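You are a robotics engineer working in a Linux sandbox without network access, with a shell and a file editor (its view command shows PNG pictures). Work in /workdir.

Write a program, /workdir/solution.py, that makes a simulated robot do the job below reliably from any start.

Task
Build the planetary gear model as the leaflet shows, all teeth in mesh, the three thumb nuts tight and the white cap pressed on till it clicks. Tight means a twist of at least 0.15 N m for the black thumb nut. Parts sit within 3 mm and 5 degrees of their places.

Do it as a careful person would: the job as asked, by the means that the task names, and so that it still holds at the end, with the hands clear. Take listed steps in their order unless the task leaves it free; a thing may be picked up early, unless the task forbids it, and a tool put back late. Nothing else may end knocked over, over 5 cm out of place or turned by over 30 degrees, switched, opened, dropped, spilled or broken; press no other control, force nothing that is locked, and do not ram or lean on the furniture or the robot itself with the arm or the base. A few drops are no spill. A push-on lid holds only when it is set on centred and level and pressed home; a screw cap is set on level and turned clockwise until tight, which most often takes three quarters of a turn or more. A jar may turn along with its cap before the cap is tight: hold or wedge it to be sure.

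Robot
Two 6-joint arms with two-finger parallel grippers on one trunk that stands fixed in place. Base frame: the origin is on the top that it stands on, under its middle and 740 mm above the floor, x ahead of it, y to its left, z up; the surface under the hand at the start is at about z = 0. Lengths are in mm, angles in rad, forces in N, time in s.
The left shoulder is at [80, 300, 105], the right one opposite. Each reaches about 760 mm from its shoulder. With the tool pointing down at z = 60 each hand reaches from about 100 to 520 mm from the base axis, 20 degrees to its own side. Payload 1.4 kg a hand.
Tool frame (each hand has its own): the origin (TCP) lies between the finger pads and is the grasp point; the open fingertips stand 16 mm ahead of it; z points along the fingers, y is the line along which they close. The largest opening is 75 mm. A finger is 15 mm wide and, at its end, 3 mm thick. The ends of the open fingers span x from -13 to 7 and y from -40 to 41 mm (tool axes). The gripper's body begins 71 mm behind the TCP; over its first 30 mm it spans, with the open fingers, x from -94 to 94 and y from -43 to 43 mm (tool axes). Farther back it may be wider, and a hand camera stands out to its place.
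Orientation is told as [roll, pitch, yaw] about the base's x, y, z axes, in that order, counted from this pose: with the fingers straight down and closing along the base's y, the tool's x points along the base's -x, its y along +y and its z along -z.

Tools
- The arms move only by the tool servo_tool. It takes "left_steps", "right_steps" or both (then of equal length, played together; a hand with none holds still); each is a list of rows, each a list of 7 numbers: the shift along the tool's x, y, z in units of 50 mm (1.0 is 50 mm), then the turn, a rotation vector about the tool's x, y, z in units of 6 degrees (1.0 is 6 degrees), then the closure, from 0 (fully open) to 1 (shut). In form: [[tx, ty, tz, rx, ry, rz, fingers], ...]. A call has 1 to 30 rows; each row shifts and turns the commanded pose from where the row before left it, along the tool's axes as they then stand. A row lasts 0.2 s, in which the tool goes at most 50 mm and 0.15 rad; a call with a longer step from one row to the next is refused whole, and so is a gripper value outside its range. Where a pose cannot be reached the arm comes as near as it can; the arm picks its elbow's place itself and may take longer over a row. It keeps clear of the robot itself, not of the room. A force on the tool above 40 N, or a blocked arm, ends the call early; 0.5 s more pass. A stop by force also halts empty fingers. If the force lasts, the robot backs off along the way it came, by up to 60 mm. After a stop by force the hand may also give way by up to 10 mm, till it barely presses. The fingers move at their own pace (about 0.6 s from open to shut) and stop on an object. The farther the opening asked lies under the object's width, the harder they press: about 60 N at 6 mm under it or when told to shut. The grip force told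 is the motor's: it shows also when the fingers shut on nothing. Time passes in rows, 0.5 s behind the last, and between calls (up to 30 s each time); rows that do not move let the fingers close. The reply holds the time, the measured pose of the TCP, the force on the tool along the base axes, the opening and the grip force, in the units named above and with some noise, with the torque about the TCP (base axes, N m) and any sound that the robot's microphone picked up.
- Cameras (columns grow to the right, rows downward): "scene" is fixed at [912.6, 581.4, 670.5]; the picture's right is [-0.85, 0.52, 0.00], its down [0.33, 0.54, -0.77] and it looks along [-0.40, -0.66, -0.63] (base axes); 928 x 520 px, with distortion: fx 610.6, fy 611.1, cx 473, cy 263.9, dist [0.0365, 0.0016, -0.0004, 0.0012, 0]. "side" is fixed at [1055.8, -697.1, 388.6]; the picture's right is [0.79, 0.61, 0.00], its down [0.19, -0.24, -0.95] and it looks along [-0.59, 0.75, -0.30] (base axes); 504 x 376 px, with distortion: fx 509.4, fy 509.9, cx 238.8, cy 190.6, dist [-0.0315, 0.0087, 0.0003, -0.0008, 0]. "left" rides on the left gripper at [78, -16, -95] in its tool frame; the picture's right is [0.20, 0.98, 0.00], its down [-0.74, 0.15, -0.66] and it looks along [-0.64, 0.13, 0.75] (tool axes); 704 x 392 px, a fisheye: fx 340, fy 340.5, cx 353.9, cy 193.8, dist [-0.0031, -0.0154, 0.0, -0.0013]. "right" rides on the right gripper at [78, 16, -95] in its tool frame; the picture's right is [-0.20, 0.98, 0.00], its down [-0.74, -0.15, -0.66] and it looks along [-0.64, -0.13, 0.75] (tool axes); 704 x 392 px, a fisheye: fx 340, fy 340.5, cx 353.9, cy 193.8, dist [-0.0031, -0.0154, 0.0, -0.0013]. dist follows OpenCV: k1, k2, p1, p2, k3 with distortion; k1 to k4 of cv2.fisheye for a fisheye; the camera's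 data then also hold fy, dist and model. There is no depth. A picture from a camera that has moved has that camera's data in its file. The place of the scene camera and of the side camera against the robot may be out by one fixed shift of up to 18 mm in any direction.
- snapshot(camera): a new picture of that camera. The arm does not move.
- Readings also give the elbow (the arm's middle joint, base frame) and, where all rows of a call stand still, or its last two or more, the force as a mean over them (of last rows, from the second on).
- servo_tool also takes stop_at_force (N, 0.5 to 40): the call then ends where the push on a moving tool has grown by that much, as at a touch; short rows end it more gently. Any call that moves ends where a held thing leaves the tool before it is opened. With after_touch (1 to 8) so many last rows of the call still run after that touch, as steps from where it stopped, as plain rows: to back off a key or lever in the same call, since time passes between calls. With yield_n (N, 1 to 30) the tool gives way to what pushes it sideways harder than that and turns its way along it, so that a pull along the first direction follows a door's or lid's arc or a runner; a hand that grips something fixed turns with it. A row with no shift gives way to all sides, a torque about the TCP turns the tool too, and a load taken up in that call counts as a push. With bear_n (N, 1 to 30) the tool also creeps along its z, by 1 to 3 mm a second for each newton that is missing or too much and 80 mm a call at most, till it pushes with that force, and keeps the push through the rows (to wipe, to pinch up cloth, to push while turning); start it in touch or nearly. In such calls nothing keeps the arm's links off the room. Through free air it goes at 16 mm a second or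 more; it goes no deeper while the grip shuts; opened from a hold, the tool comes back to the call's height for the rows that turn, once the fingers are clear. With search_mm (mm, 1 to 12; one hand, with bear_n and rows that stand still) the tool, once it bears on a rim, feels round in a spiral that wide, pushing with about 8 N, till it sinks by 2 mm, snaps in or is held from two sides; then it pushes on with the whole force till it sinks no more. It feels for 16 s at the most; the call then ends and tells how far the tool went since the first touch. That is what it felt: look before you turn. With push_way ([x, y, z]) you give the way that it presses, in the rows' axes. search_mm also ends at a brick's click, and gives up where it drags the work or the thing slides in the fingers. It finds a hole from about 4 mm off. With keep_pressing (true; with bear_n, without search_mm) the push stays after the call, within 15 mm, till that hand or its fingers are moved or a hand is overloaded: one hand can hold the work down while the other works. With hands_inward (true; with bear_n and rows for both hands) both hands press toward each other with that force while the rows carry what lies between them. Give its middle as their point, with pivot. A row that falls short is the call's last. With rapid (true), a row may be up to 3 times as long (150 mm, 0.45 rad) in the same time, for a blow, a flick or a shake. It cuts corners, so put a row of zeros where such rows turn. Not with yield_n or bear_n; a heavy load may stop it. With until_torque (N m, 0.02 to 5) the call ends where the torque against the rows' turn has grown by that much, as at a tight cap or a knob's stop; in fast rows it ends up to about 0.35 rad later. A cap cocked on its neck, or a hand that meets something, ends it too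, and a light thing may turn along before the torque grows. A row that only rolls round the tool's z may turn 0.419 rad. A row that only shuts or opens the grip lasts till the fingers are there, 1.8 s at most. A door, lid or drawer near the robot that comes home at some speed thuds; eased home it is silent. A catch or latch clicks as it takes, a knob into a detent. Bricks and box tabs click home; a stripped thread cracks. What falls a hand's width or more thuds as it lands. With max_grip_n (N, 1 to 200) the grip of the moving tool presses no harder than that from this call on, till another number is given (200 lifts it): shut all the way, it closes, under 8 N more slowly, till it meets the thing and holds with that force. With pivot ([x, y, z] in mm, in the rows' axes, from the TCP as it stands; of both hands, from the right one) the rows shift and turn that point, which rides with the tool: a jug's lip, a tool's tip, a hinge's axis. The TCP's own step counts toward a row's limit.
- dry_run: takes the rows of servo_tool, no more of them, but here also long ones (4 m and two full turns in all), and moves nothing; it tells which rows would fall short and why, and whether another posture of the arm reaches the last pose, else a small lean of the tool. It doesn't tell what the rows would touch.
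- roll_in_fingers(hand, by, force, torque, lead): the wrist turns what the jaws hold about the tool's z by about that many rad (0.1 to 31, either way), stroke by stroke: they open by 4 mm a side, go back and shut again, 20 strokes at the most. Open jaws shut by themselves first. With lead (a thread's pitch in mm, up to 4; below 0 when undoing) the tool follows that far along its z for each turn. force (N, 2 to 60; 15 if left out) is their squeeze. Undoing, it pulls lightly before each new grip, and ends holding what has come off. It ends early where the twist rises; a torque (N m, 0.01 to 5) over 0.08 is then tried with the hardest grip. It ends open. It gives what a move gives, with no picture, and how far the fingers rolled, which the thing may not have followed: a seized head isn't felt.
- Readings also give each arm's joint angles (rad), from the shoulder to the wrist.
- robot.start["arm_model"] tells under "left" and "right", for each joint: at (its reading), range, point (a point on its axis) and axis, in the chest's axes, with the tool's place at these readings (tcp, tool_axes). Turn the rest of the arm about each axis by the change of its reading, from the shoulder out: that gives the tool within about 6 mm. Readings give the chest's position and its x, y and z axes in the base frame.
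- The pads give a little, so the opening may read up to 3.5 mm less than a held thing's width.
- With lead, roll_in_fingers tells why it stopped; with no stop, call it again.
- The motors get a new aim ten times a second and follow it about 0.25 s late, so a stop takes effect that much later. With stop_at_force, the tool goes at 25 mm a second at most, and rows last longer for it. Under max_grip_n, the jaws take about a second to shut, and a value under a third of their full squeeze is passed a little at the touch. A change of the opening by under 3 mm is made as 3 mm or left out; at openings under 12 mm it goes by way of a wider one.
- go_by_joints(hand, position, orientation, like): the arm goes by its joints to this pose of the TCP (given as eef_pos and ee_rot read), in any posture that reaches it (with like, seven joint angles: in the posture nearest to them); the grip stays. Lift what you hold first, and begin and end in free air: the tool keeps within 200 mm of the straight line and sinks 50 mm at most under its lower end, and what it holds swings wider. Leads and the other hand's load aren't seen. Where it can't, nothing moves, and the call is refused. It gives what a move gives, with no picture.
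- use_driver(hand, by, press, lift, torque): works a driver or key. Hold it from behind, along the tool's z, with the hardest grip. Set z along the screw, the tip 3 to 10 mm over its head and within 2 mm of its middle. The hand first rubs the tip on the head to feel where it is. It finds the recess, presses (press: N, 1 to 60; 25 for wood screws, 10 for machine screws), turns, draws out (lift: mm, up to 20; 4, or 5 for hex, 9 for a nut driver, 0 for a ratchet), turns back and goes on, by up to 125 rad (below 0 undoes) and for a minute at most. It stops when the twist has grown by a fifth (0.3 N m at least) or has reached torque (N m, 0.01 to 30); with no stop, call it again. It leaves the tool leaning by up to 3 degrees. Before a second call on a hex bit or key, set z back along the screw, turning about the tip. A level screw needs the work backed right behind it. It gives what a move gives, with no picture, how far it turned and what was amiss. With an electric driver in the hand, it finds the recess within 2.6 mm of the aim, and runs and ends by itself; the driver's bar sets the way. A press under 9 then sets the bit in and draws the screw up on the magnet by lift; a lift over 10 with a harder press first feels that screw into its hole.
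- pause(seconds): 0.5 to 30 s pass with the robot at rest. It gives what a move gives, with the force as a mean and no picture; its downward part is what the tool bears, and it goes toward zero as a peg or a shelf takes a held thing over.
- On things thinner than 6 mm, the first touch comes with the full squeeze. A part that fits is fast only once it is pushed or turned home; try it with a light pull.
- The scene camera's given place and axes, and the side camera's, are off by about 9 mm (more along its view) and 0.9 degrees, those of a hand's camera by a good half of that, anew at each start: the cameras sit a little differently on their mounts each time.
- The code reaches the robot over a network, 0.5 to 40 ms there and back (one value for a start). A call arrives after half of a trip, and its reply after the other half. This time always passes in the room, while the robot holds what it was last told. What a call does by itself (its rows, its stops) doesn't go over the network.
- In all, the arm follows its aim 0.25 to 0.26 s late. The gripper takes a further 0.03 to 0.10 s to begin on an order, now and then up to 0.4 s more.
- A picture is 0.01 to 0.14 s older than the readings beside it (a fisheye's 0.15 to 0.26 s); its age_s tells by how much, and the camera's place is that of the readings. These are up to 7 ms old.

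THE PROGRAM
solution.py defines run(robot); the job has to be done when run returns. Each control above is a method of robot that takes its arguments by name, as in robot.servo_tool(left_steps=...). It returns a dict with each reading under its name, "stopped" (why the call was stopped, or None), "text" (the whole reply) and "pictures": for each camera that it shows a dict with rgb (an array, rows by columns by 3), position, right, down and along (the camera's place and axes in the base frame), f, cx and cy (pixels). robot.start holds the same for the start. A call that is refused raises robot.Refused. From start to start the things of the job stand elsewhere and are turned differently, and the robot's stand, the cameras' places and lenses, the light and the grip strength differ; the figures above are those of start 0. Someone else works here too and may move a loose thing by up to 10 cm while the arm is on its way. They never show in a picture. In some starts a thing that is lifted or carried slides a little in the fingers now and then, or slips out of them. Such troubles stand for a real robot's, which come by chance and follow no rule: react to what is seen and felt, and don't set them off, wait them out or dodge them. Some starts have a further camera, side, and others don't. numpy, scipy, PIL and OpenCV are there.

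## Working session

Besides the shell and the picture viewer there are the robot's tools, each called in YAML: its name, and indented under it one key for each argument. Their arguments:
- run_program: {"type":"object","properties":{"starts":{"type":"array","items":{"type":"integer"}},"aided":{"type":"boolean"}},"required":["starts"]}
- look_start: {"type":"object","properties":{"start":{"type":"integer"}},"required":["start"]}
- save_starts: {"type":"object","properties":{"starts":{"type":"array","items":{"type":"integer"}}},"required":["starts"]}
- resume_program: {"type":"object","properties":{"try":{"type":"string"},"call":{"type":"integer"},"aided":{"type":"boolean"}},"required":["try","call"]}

Start 0 reads:
time_s: 0.0
left_eef_pos: [398.6, 291.7, 115.3]
left_ee_rot: [-0.023, 0.003, 0.007]
left_force: [0.1, -0.4, 0.4]
left_moment: [0.02, -0.03, 0.02]
left_gripper_width: 75.0
left_gripper_force: 0.0
left_joint angles: [0.012, 0.435, 0.0, 1.333, 1.377, 1.548, 0.017]
left_elbow: [191.0, 298.0, 345.0]
right_eef_pos: [399.7, -293.4, 122.5]
right_ee_rot: [0.018, 0.005, 0.004]
right_force: [-0.3, -0.1, 0.4]
right_moment: [0.06, 0.01, 0.04]
right_gripper_width: 75.0
right_gripper_force: 0.0
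right_joint angles: [0.01, 0.443, 0.0, 1.292, 1.41, 1.553, 0.005]
right_elbow: [193.0, -298.9, 343.0]
chest position: [0.0, -0.1, 105.1]
chest axes: [[1.0, 0.0, 0.0], [0.0, 1.0, 0.0], [0.0, 0.0, 1.0]]
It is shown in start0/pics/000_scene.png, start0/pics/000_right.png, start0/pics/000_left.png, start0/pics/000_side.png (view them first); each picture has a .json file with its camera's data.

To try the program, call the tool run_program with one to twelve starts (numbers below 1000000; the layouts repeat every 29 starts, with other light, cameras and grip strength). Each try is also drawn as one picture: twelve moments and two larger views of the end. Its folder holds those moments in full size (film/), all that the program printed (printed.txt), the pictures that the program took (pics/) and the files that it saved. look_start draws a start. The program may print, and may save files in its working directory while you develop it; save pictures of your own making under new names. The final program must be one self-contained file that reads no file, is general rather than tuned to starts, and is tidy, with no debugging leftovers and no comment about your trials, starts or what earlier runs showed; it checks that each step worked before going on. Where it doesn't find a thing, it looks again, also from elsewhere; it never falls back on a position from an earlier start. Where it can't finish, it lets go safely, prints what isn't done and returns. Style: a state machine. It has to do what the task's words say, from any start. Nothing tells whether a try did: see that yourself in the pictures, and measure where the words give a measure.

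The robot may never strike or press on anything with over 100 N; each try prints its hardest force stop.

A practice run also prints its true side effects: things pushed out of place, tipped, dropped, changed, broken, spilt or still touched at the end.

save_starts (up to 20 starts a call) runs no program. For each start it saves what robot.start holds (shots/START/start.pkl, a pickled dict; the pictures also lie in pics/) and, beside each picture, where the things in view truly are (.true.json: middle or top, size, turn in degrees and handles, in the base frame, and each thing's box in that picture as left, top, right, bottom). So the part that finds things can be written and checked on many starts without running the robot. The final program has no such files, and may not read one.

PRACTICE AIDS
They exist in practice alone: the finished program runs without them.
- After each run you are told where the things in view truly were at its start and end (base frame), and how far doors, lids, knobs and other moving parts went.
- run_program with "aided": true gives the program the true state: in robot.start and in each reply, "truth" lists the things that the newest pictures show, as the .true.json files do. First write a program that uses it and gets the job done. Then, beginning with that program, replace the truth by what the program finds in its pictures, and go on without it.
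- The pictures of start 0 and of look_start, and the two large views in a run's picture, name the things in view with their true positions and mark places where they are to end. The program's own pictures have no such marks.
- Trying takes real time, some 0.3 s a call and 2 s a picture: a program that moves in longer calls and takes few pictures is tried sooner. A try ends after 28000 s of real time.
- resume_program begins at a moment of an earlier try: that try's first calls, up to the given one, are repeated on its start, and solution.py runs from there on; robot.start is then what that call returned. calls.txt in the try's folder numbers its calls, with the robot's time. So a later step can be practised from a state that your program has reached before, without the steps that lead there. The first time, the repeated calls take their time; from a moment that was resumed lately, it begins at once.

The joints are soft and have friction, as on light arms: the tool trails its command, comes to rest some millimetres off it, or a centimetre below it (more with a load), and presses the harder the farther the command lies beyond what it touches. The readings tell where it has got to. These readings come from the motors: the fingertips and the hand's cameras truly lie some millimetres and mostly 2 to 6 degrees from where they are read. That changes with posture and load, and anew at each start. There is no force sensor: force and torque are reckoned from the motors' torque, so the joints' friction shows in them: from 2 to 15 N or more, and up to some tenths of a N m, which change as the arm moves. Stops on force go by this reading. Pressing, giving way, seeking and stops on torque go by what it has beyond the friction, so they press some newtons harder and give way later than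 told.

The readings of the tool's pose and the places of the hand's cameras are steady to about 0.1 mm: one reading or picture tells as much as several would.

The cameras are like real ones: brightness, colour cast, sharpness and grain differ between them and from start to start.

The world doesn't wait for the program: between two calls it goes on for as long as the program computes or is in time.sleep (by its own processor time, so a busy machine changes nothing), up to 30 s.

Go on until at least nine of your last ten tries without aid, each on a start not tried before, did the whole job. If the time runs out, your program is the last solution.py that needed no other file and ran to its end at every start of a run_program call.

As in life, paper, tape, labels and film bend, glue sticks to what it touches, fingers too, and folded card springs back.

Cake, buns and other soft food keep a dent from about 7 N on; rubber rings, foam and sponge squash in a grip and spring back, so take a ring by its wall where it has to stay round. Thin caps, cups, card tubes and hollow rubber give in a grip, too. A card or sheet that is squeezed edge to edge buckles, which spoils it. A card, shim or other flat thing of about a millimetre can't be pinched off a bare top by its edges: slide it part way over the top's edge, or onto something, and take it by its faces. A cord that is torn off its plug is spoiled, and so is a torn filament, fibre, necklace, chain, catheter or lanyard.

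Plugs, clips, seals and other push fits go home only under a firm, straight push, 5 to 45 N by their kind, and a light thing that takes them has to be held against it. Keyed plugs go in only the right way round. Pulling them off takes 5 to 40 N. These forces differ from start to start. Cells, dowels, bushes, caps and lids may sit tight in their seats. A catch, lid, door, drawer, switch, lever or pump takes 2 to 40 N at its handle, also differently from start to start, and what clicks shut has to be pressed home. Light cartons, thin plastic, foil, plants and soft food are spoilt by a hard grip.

```bash
cd /workdir; ls -laR . | head -60; nproc; free -g; python3 -c "import cv2, scipy, numpy; print(cv2.__version__, scipy.__version__, numpy.__version__)"; python3 --version
```

```text
.:
total 16
drwxr-xr-x  4 agent agent 4096 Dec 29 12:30 .
drwxr-xr-x 22 root  root  4096 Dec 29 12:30 ..
drwxr-xr-x  2 agent agent 4096 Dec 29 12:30 pics
drwxr-xr-x  3 agent agent 4096 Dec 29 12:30 start0

./pics:
total 8
drwxr-xr-x 2 agent agent 4096 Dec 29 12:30 .
drwxr-xr-x 4 agent agent 4096 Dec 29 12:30 ..

./start0:
total 12
drwxr-xr-x 3 agent agent 4096 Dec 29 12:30 .
drwxr-xr-x 4 agent agent 4096 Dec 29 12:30 ..
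drwxr-xr-x 2 agent agent 4096 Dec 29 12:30 pics

./start0/pics:
total 1796
drwxr-xr-x 2 agent agent   4096 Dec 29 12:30 .
drwxr-xr-x 3 agent agent   4096 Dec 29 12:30 ..
-rw-r--r-- 1 agent agent    271 Jan  1  1970 000_left.json
-rw-r--r-- 1 agent agent 350623 Jan  1  1970 000_left.png
-rw-r--r-- 1 agent agent    270 Jan  1  1970 000_right.json
-rw-r--r-- 1 agent agent 349681 Jan  1  1970 000_right.png
-rw-r--r-- 1 agent agent    273 Jan  1  1970 000_scene.json
-rw-r--r-- 1 agent agent 777531 Jan  1  1970 000_scene.png
-rw-r--r-- 1 agent agent    274 Jan  1  1970 000_side.json
-rw-r--r-- 1 agent agent 328149 Jan  1  1970 000_side.png
2
               total        used        free      shared  buff/cache   available
Mem:               3           0           3           0           0           3
Swap:              0           0           0
4.12.0 1.16.1 2.3.5
Python 3.13.15
```

View /workdir/start0/pics/000_scene.png

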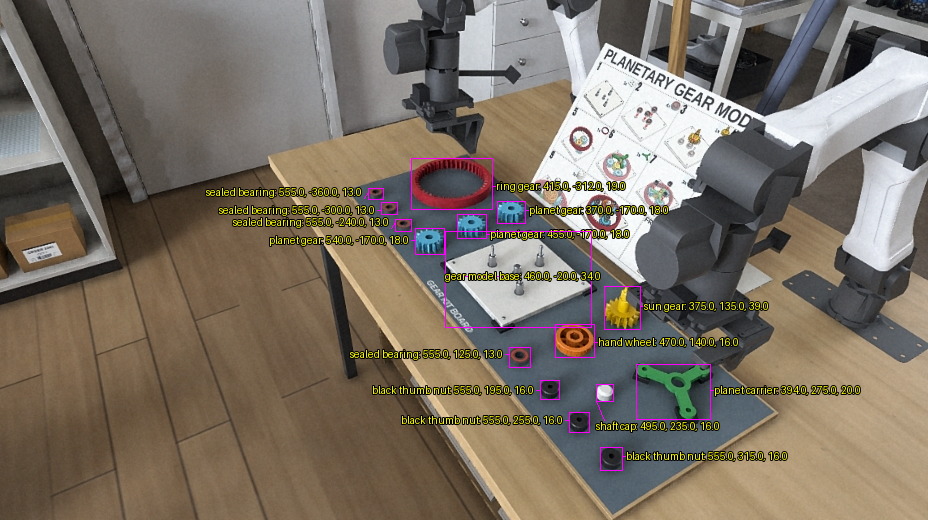

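View /workdir/start0/pics/000_right.png

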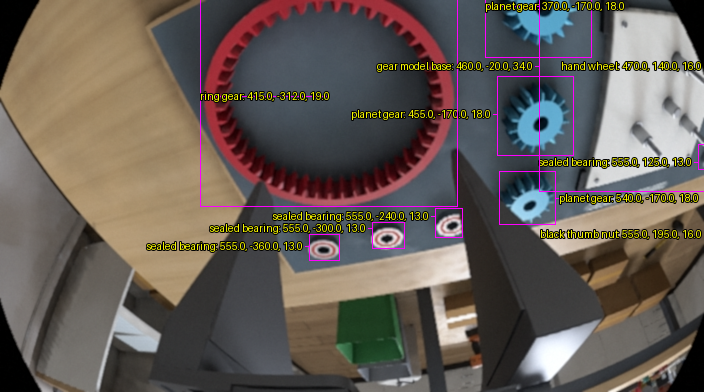

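View /workdir/start0/pics/000_left.png

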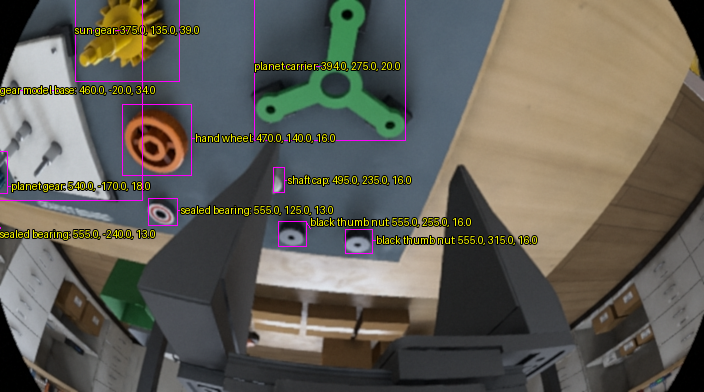

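View /workdir/start0/pics/000_side.png

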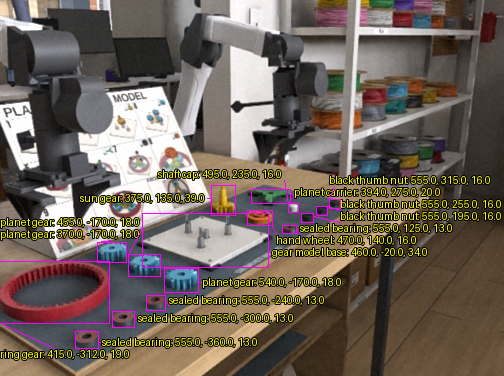

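save_starts:
  starts: [0,1,2,3,4,5,6,7,8,9,10,11,12,13,14,15,16,17,18,19]

```text
shots/0: start.pkl, pics/000_scene.true.json, pics/000_right.true.json, pics/000_left.true.json, pics/000_side.true.json
shots/1: start.pkl, pics/000_scene.true.json, pics/000_right.true.json, pics/000_left.true.json, pics/000_side.true.json
shots/2: start.pkl, pics/000_scene.true.json, pics/000_right.true.json, pics/000_left.true.json, pics/000_side.true.json
shots/3: start.pkl, pics/000_scene.true.json, pics/000_right.true.json, pics/000_left.true.json, pics/000_side.true.json
shots/4: start.pkl, pics/000_scene.true.json, pics/000_right.true.json, pics/000_left.true.json, pics/000_side.true.json
shots/5: start.pkl, pics/000_scene.true.json, pics/000_right.true.json, pics/000_left.true.json, pics/000_side.true.json
shots/6: start.pkl, pics/000_scene.true.json, pics/000_right.true.json, pics/000_left.true.json, pics/000_side.true.json
shots/7: start.pkl, pics/000_scene.true.json, pics/000_right.true.json, pics/000_left.true.json, pics/000_side.true.json
shots/8: start.pkl, pics/000_scene.true.json, pics/000_right.true.json, pics/000_left.true.json, pics/000_side.true.json
shots/9: start.pkl, pics/000_scene.true.json, pics/000_right.true.json, pics/000_left.true.json, pics/000_side.true.json
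shots/10: start.pkl, pics/000_scene.true.json, pics/000_right.true.json, pics/000_left.true.json, pics/000_side.true.json
shots/11: start.pkl, pics/000_scene.true.json, pics/000_right.true.json, pics/000_left.true.json, pics/000_side.true.json
shots/12: start.pkl, pics/000_scene.true.json, pics/000_right.true.json, pics/000_left.true.json, pics/000_side.true.json
shots/13: start.pkl, pics/000_scene.true.json, pics/000_right.true.json, pics/000_left.true.json, pics/000_side.true.json
shots/14: start.pkl, pics/000_scene.true.json, pics/000_right.true.json, pics/000_left.true.json, pics/000_side.true.json
shots/15: start.pkl, pics/000_scene.true.json, pics/000_right.true.json, pics/000_left.true.json, pics/000_side.true.json
shots/16: start.pkl, pics/000_scene.true.json, pics/000_right.true.json, pics/000_left.true.json, pics/000_side.true.json
shots/17: start.pkl, pics/000_scene.true.json, pics/000_right.true.json, pics/000_left.true.json, pics/000_side.true.json
shots/18: start.pkl, pics/000_scene.true.json, pics/000_right.true.json, pics/000_left.true.json, pics/000_side.true.json
shots/19: start.pkl, pics/000_scene.true.json, pics/000_right.true.json, pics/000_left.true.json, pics/000_side.true.json
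```

```bash
cd /workdir; cat start0/pics/*.json; ls -R shots | head -50
```

```text
{"position": [320.8, 277.6, 212.0], "right": [-0.2082, 0.9779, -0.0206], "down": [0.7403, 0.1713, 0.6501], "along": [0.6392, 0.1201, -0.7596], "f": 340.0, "cx": 353.9, "cy": 193.8, "fy": 340.5, "dist": [-0.0031, -0.0154, 0.0, -0.0013], "model": "fisheye", "age_s": 0.199}{"position": [322.1, -279.4, 217.9], "right": [0.1996, 0.9797, 0.0172], "down": [0.7427, -0.1628, 0.6496], "along": [0.6392, -0.1169, -0.76], "f": 340.0, "cx": 353.9, "cy": 193.8, "fy": 340.5, "dist": [-0.0031, -0.0154, 0.0, -0.0013], "model": "fisheye", "age_s": 0.212}{"position": [912.6, 581.4, 670.5], "right": [-0.8537, 0.5207, 0.0], "down": [0.3299, 0.5409, -0.7737], "along": [-0.4029, -0.6605, -0.6336], "f": 610.6, "cx": 473.0, "cy": 263.9, "fy": 611.1, "dist": [0.0365, 0.0016, -0.0004, 0.0012, 0], "model": "radial", "age_s": 0.071}{"position": [1055.8, -697.1, 388.6], "right": [0.7894, 0.6139, 0.0], "down": [0.1854, -0.2384, -0.9533], "along": [-0.5853, 0.7525, -0.302], "f": 509.4, "cx": 238.8, "cy": 190.6, "fy": 509.9, "dist": [-0.0315, 0.0087, 0.0003, -0.0008, 0], "model": "radial", "age_s": 0.095}shots:
0
1
10
11
12
13
14
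15
16
17
18
19
2
3
4
5
6
7
8
9

shots/0:
pics
start.pkl

shots/0/pics:
000_left.json
000_left.png
000_left.true.json
000_right.json
000_right.png
000_right.true.json
000_scene.json
000_scene.png
000_scene.true.json
000_side.json
000_side.png
000_side.true.json

shots/1:
pics
start.pkl

shots/1/pics:
000_left.json
000_left.png
000_left.true.json
000_right.json
000_right.png
```

save_starts:
  starts: [20,21,22,23,24,25,26,27,28]

```text
shots/20: start.pkl, pics/000_scene.true.json, pics/000_right.true.json, pics/000_left.true.json, pics/000_side.true.json
shots/21: start.pkl, pics/000_scene.true.json, pics/000_right.true.json, pics/000_left.true.json, pics/000_side.true.json
shots/22: start.pkl, pics/000_scene.true.json, pics/000_right.true.json, pics/000_left.true.json, pics/000_side.true.json
shots/23: start.pkl, pics/000_scene.true.json, pics/000_right.true.json, pics/000_left.true.json, pics/000_side.true.json
shots/24: start.pkl, pics/000_scene.true.json, pics/000_right.true.json, pics/000_left.true.json, pics/000_side.true.json
shots/25: start.pkl, pics/000_scene.true.json, pics/000_right.true.json, pics/000_left.true.json, pics/000_side.true.json
shots/26: start.pkl, pics/000_scene.true.json, pics/000_right.true.json, pics/000_left.true.json, pics/000_side.true.json
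shots/27: start.pkl, pics/000_scene.true.json, pics/000_right.true.json, pics/000_left.true.json, pics/000_side.true.json
shots/28: start.pkl, pics/000_scene.true.json, pics/000_right.true.json, pics/000_left.true.json, pics/000_side.true.json
```

```bash
cd /workdir; cat shots/0/pics/000_scene.true.json; echo; python3 -c "
import pickle
d=pickle.load(open('shots/0/start.pkl','rb'))
for k,v in d.items():
    if k=='pictures':
        for c,p in v.items(): print(c,{a:(b if a!='rgb' else b.shape) for a,b in p.items()})
    else: print(k,repr(v))
"
```

```text
{"time_s": 0.0, "things": [{"name": "sealed bearing", "centre": [555.0, 125.0, 13.0], "size": [28.0, 28.0, 8.0], "yaw": 90.0, "tilt": 0, "foot_top_z": [9.0, 17.0], "box": [509, 347, 530, 367]}, {"name": "sealed bearing", "centre": [555.0, -240.0, 13.0], "size": [28.0, 28.0, 8.0], "yaw": 90.0, "tilt": 0, "foot_top_z": [9.0, 17.0], "box": [395, 219, 411, 231]}, {"name": "sealed bearing", "centre": [555.0, -300.0, 13.0], "size": [28.0, 28.0, 8.0], "yaw": 90.0, "tilt": 0, "foot_top_z": [9.0, 17.0], "box": [381, 202, 397, 214]}, {"name": "sealed bearing", "centre": [555.0, -360.0, 13.0], "size": [28.0, 28.0, 8.0], "yaw": 90.0, "tilt": 0, "foot_top_z": [9.0, 17.0], "box": [368, 188, 383, 199]}, {"name": "sun gear", "centre": [375.0, 135.0, 39.0], "size": [51.0, 50.0, 60.0], "yaw": 90.0, "tilt": 0, "foot_top_z": [9.0, 69.0], "box": [604, 286, 640, 329]}, {"name": "planet gear", "centre": [370.0, -170.0, 18.0], "size": [51.0, 50.0, 17.0], "yaw": 90.0, "tilt": 0, "foot_top_z": [9.0, 26.0], "box": [497, 201, 525, 223]}, {"name": "planet gear", "centre": [455.0, -170.0, 18.0], "size": [51.0, 50.0, 17.0], "yaw": 90.0, "tilt": 0, "foot_top_z": [9.0, 26.0], "box": [457, 214, 486, 238]}, {"name": "planet gear", "centre": [540.0, -170.0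, 18.0], "size": [51.0, 50.0, 17.0], "yaw": 90.0, "tilt": 0, "foot_top_z": [9.0, 26.0], "box": [415, 228, 444, 254]}, {"name": "ring gear", "centre": [415.0, -312.0, 19.0], "size": [156.0, 155.0, 19.0], "yaw": 90.0, "tilt": 0, "foot_top_z": [9.0, 28.0], "box": [411, 158, 492, 209]}, {"name": "planet carrier", "centre": [394.0, 275.0, 20.0], "size": [97.0, 86.0, 6.0], "yaw": 90.0, "tilt": 0, "foot_top_z": [17.0, 23.0], "box": [636, 364, 710, 419]}, {"name": "hand wheel", "centre": [470.0, 140.0, 16.0], "size": [54.0, 54.0, 14.0], "yaw": 90.0, "tilt": 0, "foot_top_z": [9.0, 23.0], "box": [555, 324, 594, 357]}, {"name": "black thumb nut", "centre": [555.0, 195.0, 16.0], "size": [24.0, 24.0, 14.0], "yaw": 90.0, "tilt": 0, "foot_top_z": [9.0, 23.0], "box": [540, 380, 559, 399]}, {"name": "black thumb nut", "centre": [555.0, 255.0, 16.0], "size": [24.0, 24.0, 14.0], "yaw": 90.0, "tilt": 0, "foot_top_z": [9.0, 23.0], "box": [569, 412, 589, 432]}, {"name": "black thumb nut", "centre": [555.0, 315.0, 16.0], "size": [24.0, 24.0, 14.0], "yaw": 90.0, "tilt": 0, "foot_top_z": [9.0, 23.0], "box": [600, 447, 622, 470]}, {"name": "shaft cap", "centre": [495.0, 235.0, 16.0], "size": [20.0, 20.0, 14.0], "yaw": 90.0, "tilt": 0, "foot_top_z": [9.0, 23.0], "box": [596, 384, 613, 401]}, {"name": "gear model base", "centre": [460.0, -20.0, 34.0], "size": [170.0, 170.0, 49.0], "yaw": 90.0, "tilt": 0, "foot_top_z": [9.0, 58.0], "box": [445, 231, 591, 327]}]}
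stopped None
text 'time_s: 0.0\nleft_eef_pos: [398.6, 291.7, 115.3]\nleft_ee_rot: [-0.023, 0.003, 0.007]\nleft_force: [0.1, -0.4, 0.4]\nleft_moment: [0.02, -0.03, 0.02]\nleft_gripper_width: 75.0\nleft_gripper_force: 0.0\nleft_joint angles: [0.012, 0.435, 0.0, 1.333, 1.377, 1.548, 0.017]\nleft_elbow: [191.0, 298.0, 345.0]\nright_eef_pos: [399.7, -293.4, 122.5]\nright_ee_rot: [0.018, 0.005, 0.004]\nright_force: [-0.3, -0.1, 0.4]\nright_moment: [0.06, 0.01, 0.04]\nright_gripper_width: 75.0\nright_gripper_force: 0.0\nright_joint angles: [0.01, 0.443, 0.0, 1.292, 1.41, 1.553, 0.005]\nright_elbow: [193.0, -298.9, 343.0]\nchest position: [0.0, -0.1, 105.1]\nchest axes: [[1.0, 0.0, 0.0], [0.0, 1.0, 0.0], [0.0, 0.0, 1.0]]'
time_s 0.0
left_eef_pos [398.6, 291.7, 115.3]
left_ee_rot [-0.023, 0.003, 0.007]
left_force [0.1, -0.4, 0.4]
left_moment [0.02, -0.03, 0.02]
left_gripper_width 75.0
left_gripper_force 0.0
left_joint angles [0.012, 0.435, 0.0, 1.333, 1.377, 1.548, 0.017]
left_elbow [191.0, 298.0, 345.0]
right_eef_pos [399.7, -293.4, 122.5]
right_ee_rot [0.018, 0.005, 0.004]
right_force [-0.3, -0.1, 0.4]
right_moment [0.06, 0.01, 0.04]
right_gripper_width 75.0
right_gripper_force 0.0
right_joint angles [0.01, 0.443, 0.0, 1.292, 1.41, 1.553, 0.005]
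right_elbow [193.0, -298.9, 343.0]
chest position [0.0, -0.1, 105.1]
chest axes [[1.0, 0.0, 0.0], [0.0, 1.0, 0.0], [0.0, 0.0, 1.0]]
scene {'position': array([912.6, 581.4, 670.5]), 'right': array([-0.8537,  0.5207,  0.    ]), 'down': array([ 0.3299,  0.5409, -0.7737]), 'along': array([-0.4029, -0.6605, -0.6336]), 'f': 610.6, 'cx': 473.0, 'cy': 263.9, 'fy': 611.1, 'dist': array([ 0.0365,  0.0016, -0.0004,  0.0012,  0.    ]), 'model': 'radial', 'age_s': 0.071, 'rgb': (520, 928, 3)}
right {'position': array([ 322.1, -279.4,  217.9]), 'right': array([0.1996, 0.9797, 0.0172]), 'down': array([ 0.7427, -0.1628,  0.6496]), 'along': array([ 0.6392, -0.1169, -0.76  ]), 'f': 340.0, 'cx': 353.9, 'cy': 193.8, 'fy': 340.5, 'dist': array([-0.0031, -0.0154,  0.    , -0.0013]), 'model': 'fisheye', 'age_s': 0.212, 'rgb': (392, 704, 3)}
left {'position': array([320.8, 277.6, 212. ]), 'right': array([-0.2082,  0.9779, -0.0206]), 'down': array([0.7403, 0.1713, 0.6501]), 'along': array([ 0.6392,  0.1201, -0.7596]), 'f': 340.0, 'cx': 353.9, 'cy': 193.8, 'fy': 340.5, 'dist': array([-0.0031, -0.0154,  0.    , -0.0013]), 'model': 'fisheye', 'age_s': 0.199, 'rgb': (392, 704, 3)}
side {'position': array([1055.8, -697.1,  388.6]), 'right': array([0.7894, 0.6139, 0.    ]), 'down': array([ 0.1854, -0.2384, -0.9533]), 'along': array([-0.5853,  0.7525, -0.302 ]), 'f': 509.4, 'cx': 238.8, 'cy': 190.6, 'fy': 509.9, 'dist': array([-0.0315,  0.0087,  0.0003, -0.0008,  0.    ]), 'model': 'radial', 'age_s': 0.095, 'rgb': (376, 504, 3)}
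arm_model {'left': {'at': [0.01152, 0.43441, 0.0, 1.33308, 1.37654, 1.54828, 0.01763], 'range': [[-2.58309, 3.01942], [-1.53589, 2.05949], [0.0, 0.0], [0.03491, 3.05433], [-1.53589, 1.53589], [0.03491, 3.10669], [-2.05949, 2.05949]], 'point': [[60.0, 300.0, -40.9], [80.0, 299.7, 0.0], [80.0, 299.7, 0.0], [191.1, 298.5, 239.5], [443.1, 295.6, 250.4], [482.4, 295.2, 176.3], [442.8, 294.8, 141.1]], 'axis': [[0.0, 0.0, -1.0], [0.0115, 0.9999, 0.0], [0.0, 0.0, 0.0], [0.0115, 0.9999, 0.0], [0.0115, 0.9999, 0.0], [0.9999, -0.0115, -0.0025], [0.0028, 0.0224, 0.9997]], 'slides': [False, False, False, False, False, False, False], 'tcp': [398.5, 291.6, 10.3], 'tool_axes': [[-1.0, -0.0062, 0.0029], [-0.0062, 0.9997, -0.0224], [-0.0028, -0.0224, -0.9997]]}, 'right': {'at': [0.00995, 0.44401, 0.0, 1.29137, 1.41058, 1.55247, 0.00576], 'range': [[-2.58309, 3.01942], [-1.53589, 2.05949], [0.0, 0.0], [0.03491, 3.05433], [-1.53589, 1.53589], [0.03491, 3.10669], [-2.05949, 2.05949]], 'point': [[60.0, -300.0, -40.9], [80.0, -299.8, 0.0], [80.0, -299.8, 0.0], [193.4, -298.6, 238.4], [444.9, -296.1, 257.5], [484.1, -295.7, 183.3], [444.4, -295.5, 148.2]], 'axis': [[0.0, 0.0, 1.0], [-0.01, 1.0, 0.0], [0.0, 0.0, 0.0], [-0.01, 1.0, 0.0], [-0.01, 1.0, 0.0], [-0.9999, -0.01, 0.0044], [-0.0046, 0.0182, -0.9998]], 'slides': [False, False, False, False, False, False, False], 'tcp': [399.8, -293.3, 17.4], 'tool_axes': [[-1.0, -0.0042, 0.0045], [-0.0041, 0.9998, 0.0182], [-0.0046, 0.0182, -0.9998]]}}
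```

```bash
cd /workdir; python3 -c "
import json,pickle
for s in range(29):
    t=json.load(open(f'shots/{s}/pics/000_scene.true.json'))['things']
    d=pickle.load(open(f'shots/{s}/start.pkl','rb'))
    print(s, d['left_eef_pos'], d['right_eef_pos'], d['chest position'], list(d['pictures']), d['pictures']['scene']['position'])
    print('   ', ' '.join(f\"{x['name'].split()[-1][:4] if 'gear' not in x['name'] else x['name'][:4]}({x['centre'][0]:.0f},{x['centre'][1]:.0f},{x['centre'][2]:.0f};{x['yaw']:.0f})\" for x in t))
"
python3 -c "
from PIL import Image
W=Image.new('RGB',(464*4,260*4))
for s in range(16):
    W.paste(Image.open(f'shots/{s}/pics/000_scene.png').resize((464,260)),((s%4)*464,(s//4)*260))
W.save('/tmp/m.png')
"
```

```text
0 [398.6, 291.7, 115.3] [399.7, -293.4, 122.5] [0.0, -0.1, 105.1] ['scene', 'right', 'left', 'side'] [912.6 581.4 670.5]
    bear(555,125,13;90) bear(555,-240,13;90) bear(555,-300,13;90) bear(555,-360,13;90) sun (375,135,39;90) plan(370,-170,18;90) plan(455,-170,18;90) plan(540,-170,18;90) ring(415,-312,19;90) carr(394,275,20;90) whee(470,140,16;90) nut(555,195,16;90) nut(555,255,16;90) nut(555,315,16;90) cap(495,235,16;90) gear(460,-20,34;90)
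1 [399.9, 292.1, 115.9] [399.3, -293.0, 122.7] [-0.1, -0.0, 105.0] ['scene', 'right', 'left', 'side'] [895.8 406.4 842.8]
    bear(555,125,13;90) bear(555,-240,13;90) bear(555,-300,13;90) bear(555,-360,13;90) sun (375,135,39;90) plan(370,-170,18;90) plan(455,-170,18;90) plan(540,-170,18;90) ring(415,-312,19;90) carr(394,275,20;90) whee(470,140,16;90) nut(555,195,16;90) nut(555,255,16;90) nut(555,315,16;90) cap(495,235,16;90) gear(460,-20,34;90)
2 [398.8, 291.3, 120.3] [398.7, -292.3, 126.1] [0.1, -0.1, 104.9] ['scene', 'right', 'left', 'side'] [915.5 588.  656.3]
    bear(555,125,13;90) bear(555,-240,13;90) bear(555,-300,13;90) bear(555,-360,13;90) sun (375,135,39;90) plan(370,-170,18;90) plan(455,-170,18;90) plan(540,-170,18;90) ring(415,-312,19;90) carr(394,275,20;90) whee(470,140,16;90) nut(555,195,16;90) nut(555,255,16;90) nut(555,315,16;90) cap(495,235,16;90) gear(460,-20,34;90)
3 [398.4, 293.2, 106.8] [400.0, -291.2, 128.9] [-0.1, -0.1, 105.0] ['scene', 'right', 'left', 'side'] [930.9 470.1 773.9]
    bear(555,125,13;90) bear(555,-240,13;90) bear(555,-300,13;90) bear(555,-360,13;90) sun (375,135,39;90) plan(370,-170,18;90) plan(455,-170,18;90) plan(540,-170,18;90) ring(415,-312,19;90) carr(394,275,20;90) whee(470,140,16;90) nut(555,195,16;90) nut(555,255,16;90) nut(555,315,16;90) cap(495,235,16;90) gear(460,-20,34;90)
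4 [399.8, 292.2, 115.0] [398.7, -293.3, 122.4] [0.0, -0.2, 105.0] ['scene', 'right', 'left', 'side'] [1023.3 -550.2  684.6]
    bear(555,125,13;90) bear(555,-240,13;90) bear(555,-300,13;90) bear(555,-360,13;90) sun (375,135,39;90) plan(370,-170,18;90) plan(455,-170,18;90) plan(540,-170,18;90) ring(415,-312,19;90) carr(394,275,20;90) whee(470,140,16;90) nut(555,195,16;90) nut(555,255,16;90) nut(555,315,16;90) cap(495,235,16;90) gear(460,-20,34;90)
5 [399.4, 293.2, 114.7] [398.8, -292.5, 122.0] [-0.0, 0.1, 105.1] ['scene', 'right', 'left', 'side'] [1020.4  423.1  746.7]
    bear(555,125,13;90) bear(555,-240,13;90) bear(555,-300,13;90) bear(555,-360,13;90) sun (375,135,39;90) plan(370,-170,18;90) plan(455,-170,18;90) plan(540,-170,18;90) ring(415,-312,19;90) carr(394,275,20;90) whee(470,140,16;90) nut(555,195,16;90) nut(555,255,16;90) nut(555,315,16;90) cap(495,235,16;90) gear(460,-20,34;90)
6 [400.7, 291.5, 116.1] [399.6, -292.3, 123.1] [-0.2, -0.0, 105.0] ['scene', 'right', 'left', 'side'] [1074.8  470.8  648.4]
    bear(555,125,13;90) bear(555,-240,13;90) bear(555,-300,13;90) bear(555,-360,13;90) sun (375,135,39;90) plan(370,-170,18;90) plan(455,-170,18;90) plan(540,-170,18;90) ring(415,-312,19;90) carr(394,275,20;90) whee(470,140,16;90) nut(555,195,16;90) nut(555,255,16;90) nut(555,315,16;90) cap(495,235,16;90) gear(460,-20,34;90)
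7 [398.3, 291.9, 115.6] [399.3, -293.0, 122.3] [0.2, 0.0, 105.0] ['scene', 'right', 'left', 'side'] [984.7 522.6 681.9]
    bear(555,125,13;90) bear(555,-240,13;90) bear(555,-300,13;90) bear(555,-360,13;90) sun (375,135,39;90) plan(370,-170,18;90) plan(455,-170,18;90) plan(540,-170,18;90) ring(415,-312,19;90) carr(394,275,20;90) whee(470,140,16;90) nut(555,195,16;90) nut(555,255,16;90) nut(555,315,16;90) cap(495,235,16;90) gear(460,-20,34;90)
8 [398.8, 292.7, 119.0] [397.9, -293.7, 124.5] [0.1, 0.1, 105.0] ['scene', 'right', 'left', 'side'] [951.3 581.1 638.9]
    bear(555,125,13;90) bear(555,-240,13;90) bear(555,-300,13;90) bear(555,-360,13;90) sun (375,135,39;90) plan(370,-170,18;90) plan(455,-170,18;90) plan(540,-170,18;90) ring(415,-312,19;90) carr(394,275,20;90) whee(470,140,16;90) nut(555,195,16;90) nut(555,255,16;90) nut(555,315,16;90) cap(495,235,16;90) gear(460,-20,34;90)
9 [399.7, 292.9, 115.7] [398.9, -292.7, 122.9] [-0.1, 0.1, 104.9] ['scene', 'right', 'left', 'side'] [1063.3  851.3  837.1]
    bear(555,125,13;90) bear(555,-240,13;90) bear(555,-300,13;90) bear(555,-360,13;90) sun (375,135,39;90) plan(370,-170,18;90) plan(455,-170,18;90) plan(540,-170,18;90) ring(415,-312,19;90) carr(394,275,20;90) whee(470,140,16;90) nut(555,195,16;90) nut(555,255,16;90) nut(555,315,16;90) cap(495,235,16;90) gear(460,-20,34;90)
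10 [398.8, 291.8, 117.1] [400.9, -292.2, 122.4] [-0.1, 0.2, 105.2] ['scene', 'right', 'left', 'side'] [1025.6  427.6  738.5]
    bear(555,125,13;90) bear(555,-240,13;90) bear(555,-300,13;90) bear(555,-360,13;90) sun (375,135,39;90) plan(370,-170,18;90) plan(455,-170,18;90) plan(540,-170,18;90) ring(415,-312,19;90) carr(394,275,20;90) whee(470,140,16;90) nut(555,195,16;90) nut(555,255,16;90) nut(555,315,16;90) cap(495,235,16;90) gear(460,-20,34;90)
11 [395.8, 291.8, 117.4] [398.9, -293.0, 122.6] [-0.1, 0.0, 105.1] ['scene', 'right', 'left', 'side'] [1087.8 -545.8  619.2]
    bear(555,125,13;90) bear(555,-240,13;90) bear(555,-300,13;90) bear(555,-360,13;90) sun (375,135,39;90) plan(370,-170,18;90) plan(455,-170,18;90) plan(540,-170,18;90) ring(415,-312,19;90) carr(394,275,20;90) whee(470,140,16;90) nut(555,195,16;90) nut(555,255,16;90) nut(555,315,16;90) cap(495,235,16;90) gear(460,-20,34;90)
12 [399.1, 291.6, 116.6] [400.2, -293.6, 122.9] [0.1, 0.1, 105.1] ['scene', 'right', 'left', 'side'] [939.6 567.4 666.8]
    bear(555,125,13;90) bear(555,-240,13;90) bear(555,-300,13;90) bear(555,-360,13;90) sun (375,135,39;90) plan(370,-170,18;90) plan(455,-170,18;90) plan(540,-170,18;90) ring(415,-312,19;90) carr(394,275,20;90) whee(470,140,16;90) nut(555,195,16;90) nut(555,255,16;90) nut(555,315,16;90) cap(495,235,16;90) gear(460,-20,34;90)
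13 [400.3, 292.4, 117.6] [398.7, -293.2, 122.7] [-0.0, -0.2, 105.0] ['scene', 'right', 'left', 'side'] [942.8 528.4 709.6]
    bear(555,125,13;90) bear(555,-240,13;90) bear(555,-300,13;90) bear(555,-360,13;90) sun (375,135,39;90) plan(370,-170,18;90) plan(455,-170,18;90) plan(540,-170,18;90) ring(415,-312,19;90) carr(394,275,20;90) whee(470,140,16;90) nut(555,195,16;90) nut(555,255,16;90) nut(555,315,16;90) cap(495,235,16;90) gear(460,-20,34;90)
14 [400.0, 291.7, 105.6] [399.8, -292.2, 122.3] [0.0, -0.0, 105.0] ['scene', 'right', 'left', 'side'] [973.3 580.  619.8]
    bear(555,125,13;90) bear(555,-240,13;90) bear(555,-300,13;90) bear(555,-360,13;90) sun (375,135,39;90) plan(370,-170,18;90) plan(455,-170,18;90) plan(540,-170,18;90) ring(415,-312,19;90) carr(394,275,20;90) whee(470,140,16;90) nut(555,195,16;90) nut(555,255,16;90) nut(555,315,16;90) cap(495,235,16;90) gear(460,-20,34;90)
15 [400.7, 292.2, 115.7] [400.6, -292.3, 122.8] [-0.1, 0.1, 104.9] ['scene', 'right', 'left', 'side'] [ 877.2  588.7 1174.5]
    bear(555,125,13;90) bear(555,-240,13;90) bear(555,-300,13;90) bear(555,-360,13;90) sun (375,135,39;90) plan(370,-170,18;90) plan(455,-170,18;90) plan(540,-170,18;90) ring(415,-312,19;90) carr(394,275,20;90) whee(470,140,16;90) nut(555,195,16;90) nut(555,255,16;90) nut(555,315,16;90) cap(495,235,16;90) gear(460,-20,34;90)
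16 [399.1, 292.1, 113.7] [399.2, -292.3, 122.4] [0.0, 0.0, 104.9] ['scene', 'right', 'left', 'side'] [ 878.   628.2 1148.2]
    bear(555,125,13;90) bear(555,-240,13;90) bear(555,-300,13;90) bear(555,-360,13;90) sun (375,135,39;90) plan(370,-170,18;90) plan(455,-170,18;90) plan(540,-170,18;90) ring(415,-312,19;90) carr(394,275,20;90) whee(470,140,16;90) nut(555,195,16;90) nut(555,255,16;90) nut(555,315,16;90) cap(495,235,16;90) gear(460,-20,34;90)
17 [400.2, 291.3, 115.1] [399.6, -292.5, 122.4] [0.1, -0.0, 105.1] ['scene', 'right', 'left', 'side'] [827.1 513.5 793.1]
    bear(555,125,13;90) bear(555,-240,13;90) bear(555,-300,13;90) bear(555,-360,13;90) sun (375,135,39;90) plan(370,-170,18;90) plan(455,-170,18;90) plan(540,-170,18;90) ring(415,-312,19;90) carr(394,275,20;90) whee(470,140,16;90) nut(555,195,16;90) nut(555,255,16;90) nut(555,315,16;90) cap(495,235,16;90) gear(460,-20,34;90)
18 [399.8, 292.2, 116.1] [399.3, -293.3, 123.0] [0.1, -0.1, 104.9] ['scene', 'right', 'left', 'side'] [975.3 586.  609.3]
    bear(555,125,13;90) bear(555,-240,13;90) bear(555,-300,13;90) bear(555,-360,13;90) sun (375,135,39;90) plan(370,-170,18;90) plan(455,-170,18;90) plan(540,-170,18;90) ring(415,-312,19;90) carr(394,275,20;90) whee(470,140,16;90) nut(555,195,16;90) nut(555,255,16;90) nut(555,315,16;90) cap(495,235,16;90) gear(460,-20,34;90)
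19 [398.4, 292.2, 117.2] [399.8, -291.9, 122.4] [-0.1, 0.1, 105.2] ['scene', 'right', 'left', 'side'] [899.8 410.4 838. ]
    bear(555,125,13;90) bear(555,-240,13;90) bear(555,-300,13;90) bear(555,-360,13;90) sun (375,135,39;90) plan(370,-170,18;90) plan(455,-170,18;90) plan(540,-170,18;90) ring(415,-312,19;90) carr(394,275,20;90) whee(470,140,16;90) nut(555,195,16;90) nut(555,255,16;90) nut(555,315,16;90) cap(495,235,16;90) gear(460,-20,34;90)
20 [399.5, 291.4, 126.6] [397.4, -292.6, 126.4] [0.1, 0.0, 105.1] ['scene', 'right', 'left', 'side'] [902.5 437.2 817.4]
    bear(555,125,13;90) bear(555,-240,13;90) bear(555,-300,13;90) bear(555,-360,13;90) sun (375,135,39;90) plan(370,-170,18;90) plan(455,-170,18;90) plan(540,-170,18;90) ring(415,-312,19;90) carr(394,275,20;90) whee(470,140,16;90) nut(555,195,16;90) nut(555,255,16;90) nut(555,315,16;90) cap(495,235,16;90) gear(460,-20,34;90)
21 [397.0, 291.5, 116.5] [399.5, -292.6, 122.9] [0.1, -0.0, 105.1] ['scene', 'right', 'left', 'side'] [1046.   457.5  692.6]
    bear(555,125,13;90) bear(555,-240,13;90) bear(555,-300,13;90) bear(555,-360,13;90) sun (375,135,39;90) plan(370,-170,18;90) plan(455,-170,18;90) plan(540,-170,18;90) ring(415,-312,19;90) carr(394,275,20;90) whee(470,140,16;90) nut(555,195,16;90) nut(555,255,16;90) nut(555,315,16;90) cap(495,235,16;90) gear(460,-20,34;90)
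22 [399.0, 291.5, 115.3] [399.2, -293.5, 122.0] [0.0, 0.1, 105.0] ['scene', 'right', 'left', 'side'] [847.2 535.1 762.9]
    bear(555,125,13;90) bear(555,-240,13;90) bear(555,-300,13;90) bear(555,-360,13;90) sun (375,135,39;90) plan(370,-170,18;90) plan(455,-170,18;90) plan(540,-170,18;90) ring(415,-312,19;90) carr(394,275,20;90) whee(470,140,16;90) nut(555,195,16;90) nut(555,255,16;90) nut(555,315,16;90) cap(495,235,16;90) gear(460,-20,34;90)
23 [399.3, 292.1, 115.7] [399.9, -293.3, 122.6] [-0.1, 0.2, 104.8] ['scene', 'right', 'left', 'side'] [913.1 578.3 673.9]
    bear(555,125,13;90) bear(555,-240,13;90) bear(555,-300,13;90) bear(555,-360,13;90) sun (375,135,39;90) plan(370,-170,18;90) plan(455,-170,18;90) plan(540,-170,18;90) ring(415,-312,19;90) carr(394,275,20;90) whee(470,140,16;90) nut(555,195,16;90) nut(555,255,16;90) nut(555,315,16;90) cap(495,235,16;90) gear(460,-20,34;90)
24 [399.1, 292.1, 115.2] [399.5, -292.6, 122.6] [-0.0, 0.2, 104.9] ['scene', 'right', 'left', 'side'] [ 792.7   -7.5 1013.3]
    bear(555,125,13;90) bear(555,-240,13;90) bear(555,-300,13;90) bear(555,-360,13;90) sun (375,135,39;90) plan(370,-170,18;90) plan(455,-170,18;90) plan(540,-170,18;90) ring(415,-312,19;90) carr(394,275,20;90) whee(470,140,16;90) nut(555,195,16;90) nut(555,255,16;90) nut(555,315,16;90) cap(495,235,16;90) gear(460,-20,34;90)
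25 [398.8, 292.4, 116.0] [398.8, -293.4, 122.6] [0.1, -0.0, 104.8] ['scene', 'right', 'left', 'side'] [1051.2 -601.9  591.8]
    bear(555,125,13;90) bear(555,-240,13;90) bear(555,-300,13;90) bear(555,-360,13;90) sun (375,135,39;90) plan(370,-170,18;90) plan(455,-170,18;90) plan(540,-170,18;90) ring(415,-312,19;90) carr(394,275,20;90) whee(470,140,16;90) nut(555,195,16;90) nut(555,255,16;90) nut(555,315,16;90) cap(495,235,16;90) gear(460,-20,34;90)
26 [398.5, 292.1, 107.6] [399.6, -292.5, 122.1] [0.1, 0.0, 105.1] ['scene', 'right', 'left', 'side'] [948.6 437.9 788.7]
    bear(555,125,13;90) bear(555,-240,13;90) bear(555,-300,13;90) bear(555,-360,13;90) sun (375,135,39;90) plan(370,-170,18;90) plan(455,-170,18;90) plan(540,-170,18;90) ring(415,-312,19;90) carr(394,275,20;90) whee(470,140,16;90) nut(555,195,16;90) nut(555,255,16;90) nut(555,315,16;90) cap(495,235,16;90) gear(460,-20,34;90)
27 [397.1, 291.9, 116.4] [400.9, -293.0, 122.8] [0.1, -0.0, 105.0] ['scene', 'right', 'left', 'side'] [1149.8  800.   830.6]
    bear(555,125,13;90) bear(555,-240,13;90) bear(555,-300,13;90) bear(555,-360,13;90) sun (375,135,39;90) plan(370,-170,18;90) plan(455,-170,18;90) plan(540,-170,18;90) ring(415,-312,19;90) carr(394,275,20;90) whee(470,140,16;90) nut(555,195,16;90) nut(555,255,16;90) nut(555,315,16;90) cap(495,235,16;90) gear(460,-20,34;90)
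28 [400.2, 291.3, 115.1] [401.2, -292.0, 122.5] [0.1, 0.1, 105.2] ['scene', 'right', 'left', 'side'] [904.4 511.8 752.9]
    bear(555,125,13;90) bear(555,-240,13;90) bear(555,-300,13;90) bear(555,-360,13;90) sun (375,135,39;90) plan(370,-170,18;90) plan(455,-170,18;90) plan(540,-170,18;90) ring(415,-312,19;90) carr(394,275,20;90) whee(470,140,16;90) nut(555,195,16;90) nut(555,255,16;90) nut(555,315,16;90) cap(495,235,16;90) gear(460,-20,34;90)
```

View /tmp/m.png

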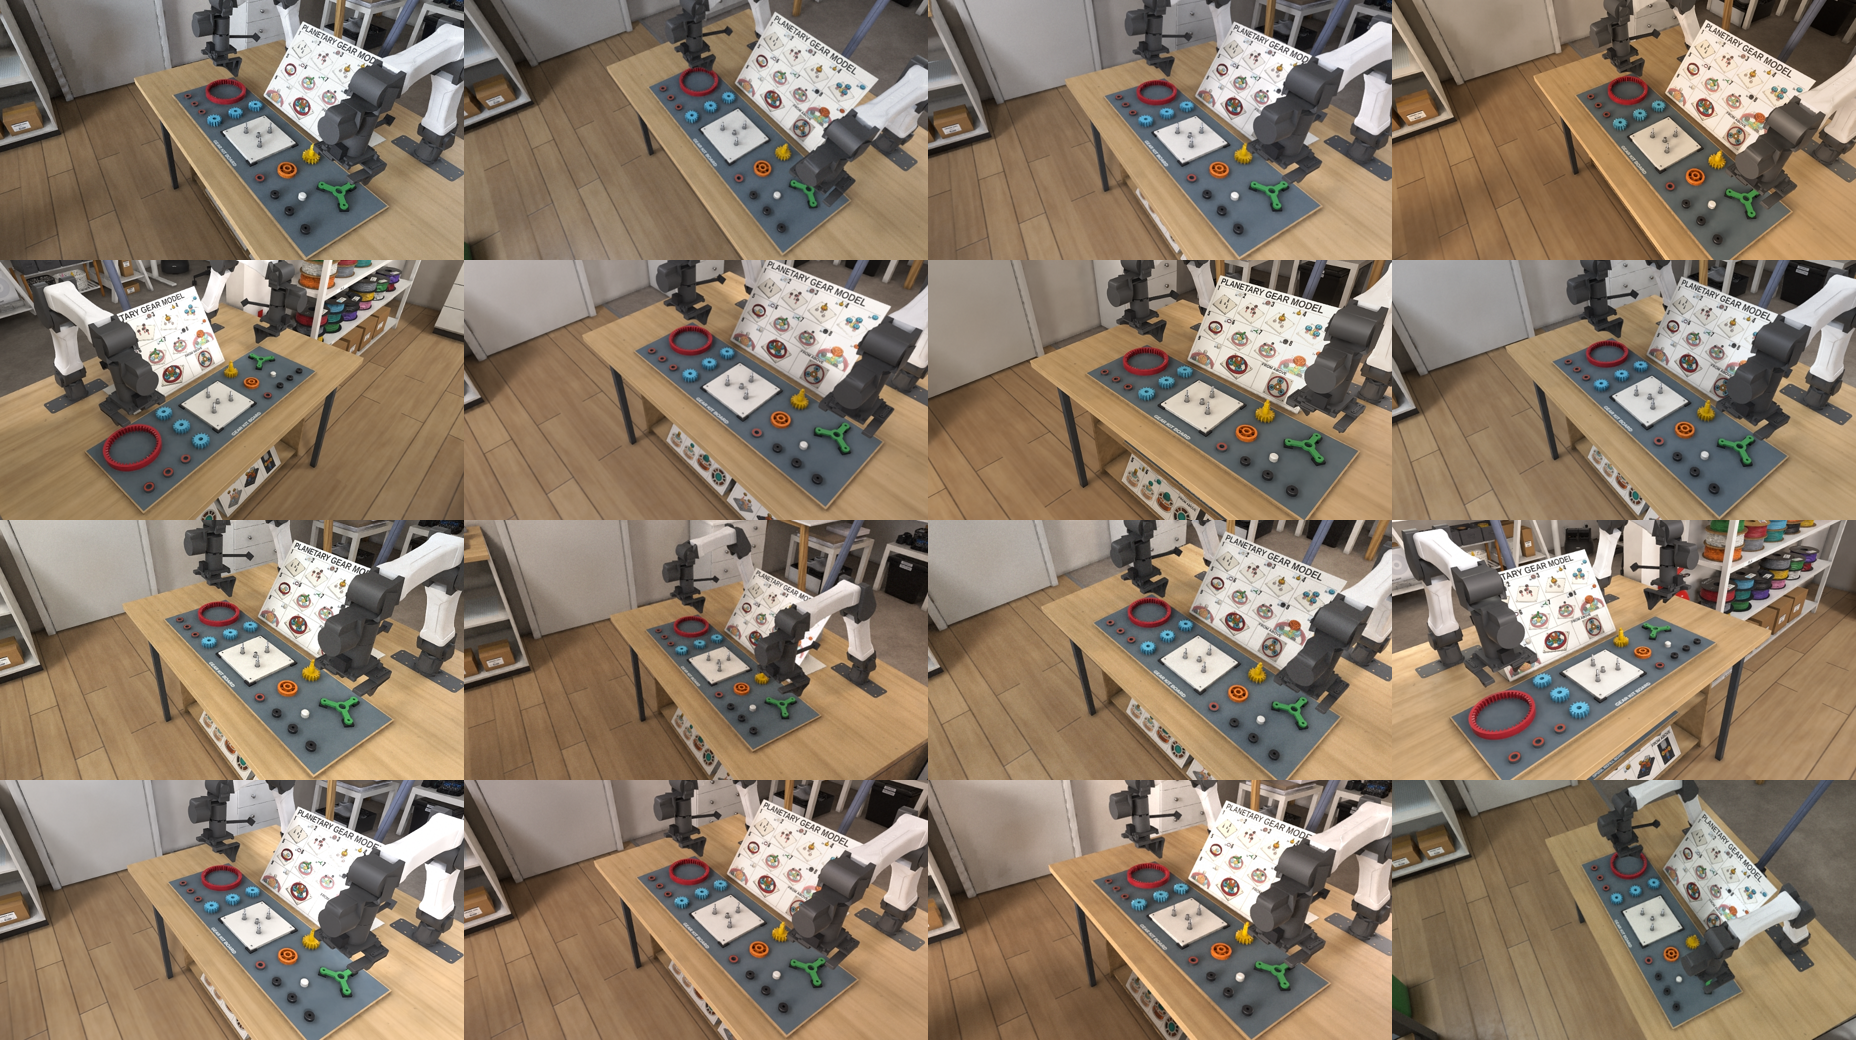

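```bash
cd /workdir; python3 -c "
from PIL import Image
im=Image.open('shots/6/pics/000_scene.png').crop((500,20,860,320)).resize((1440,1200),Image.LANCZOS); im.save('/tmp/a.png')
Image.open('shots/24/pics/000_scene.png').resize((1856,1040),Image.LANCZOS).save('/tmp/b.png')
"
```

```text
(no output)
```

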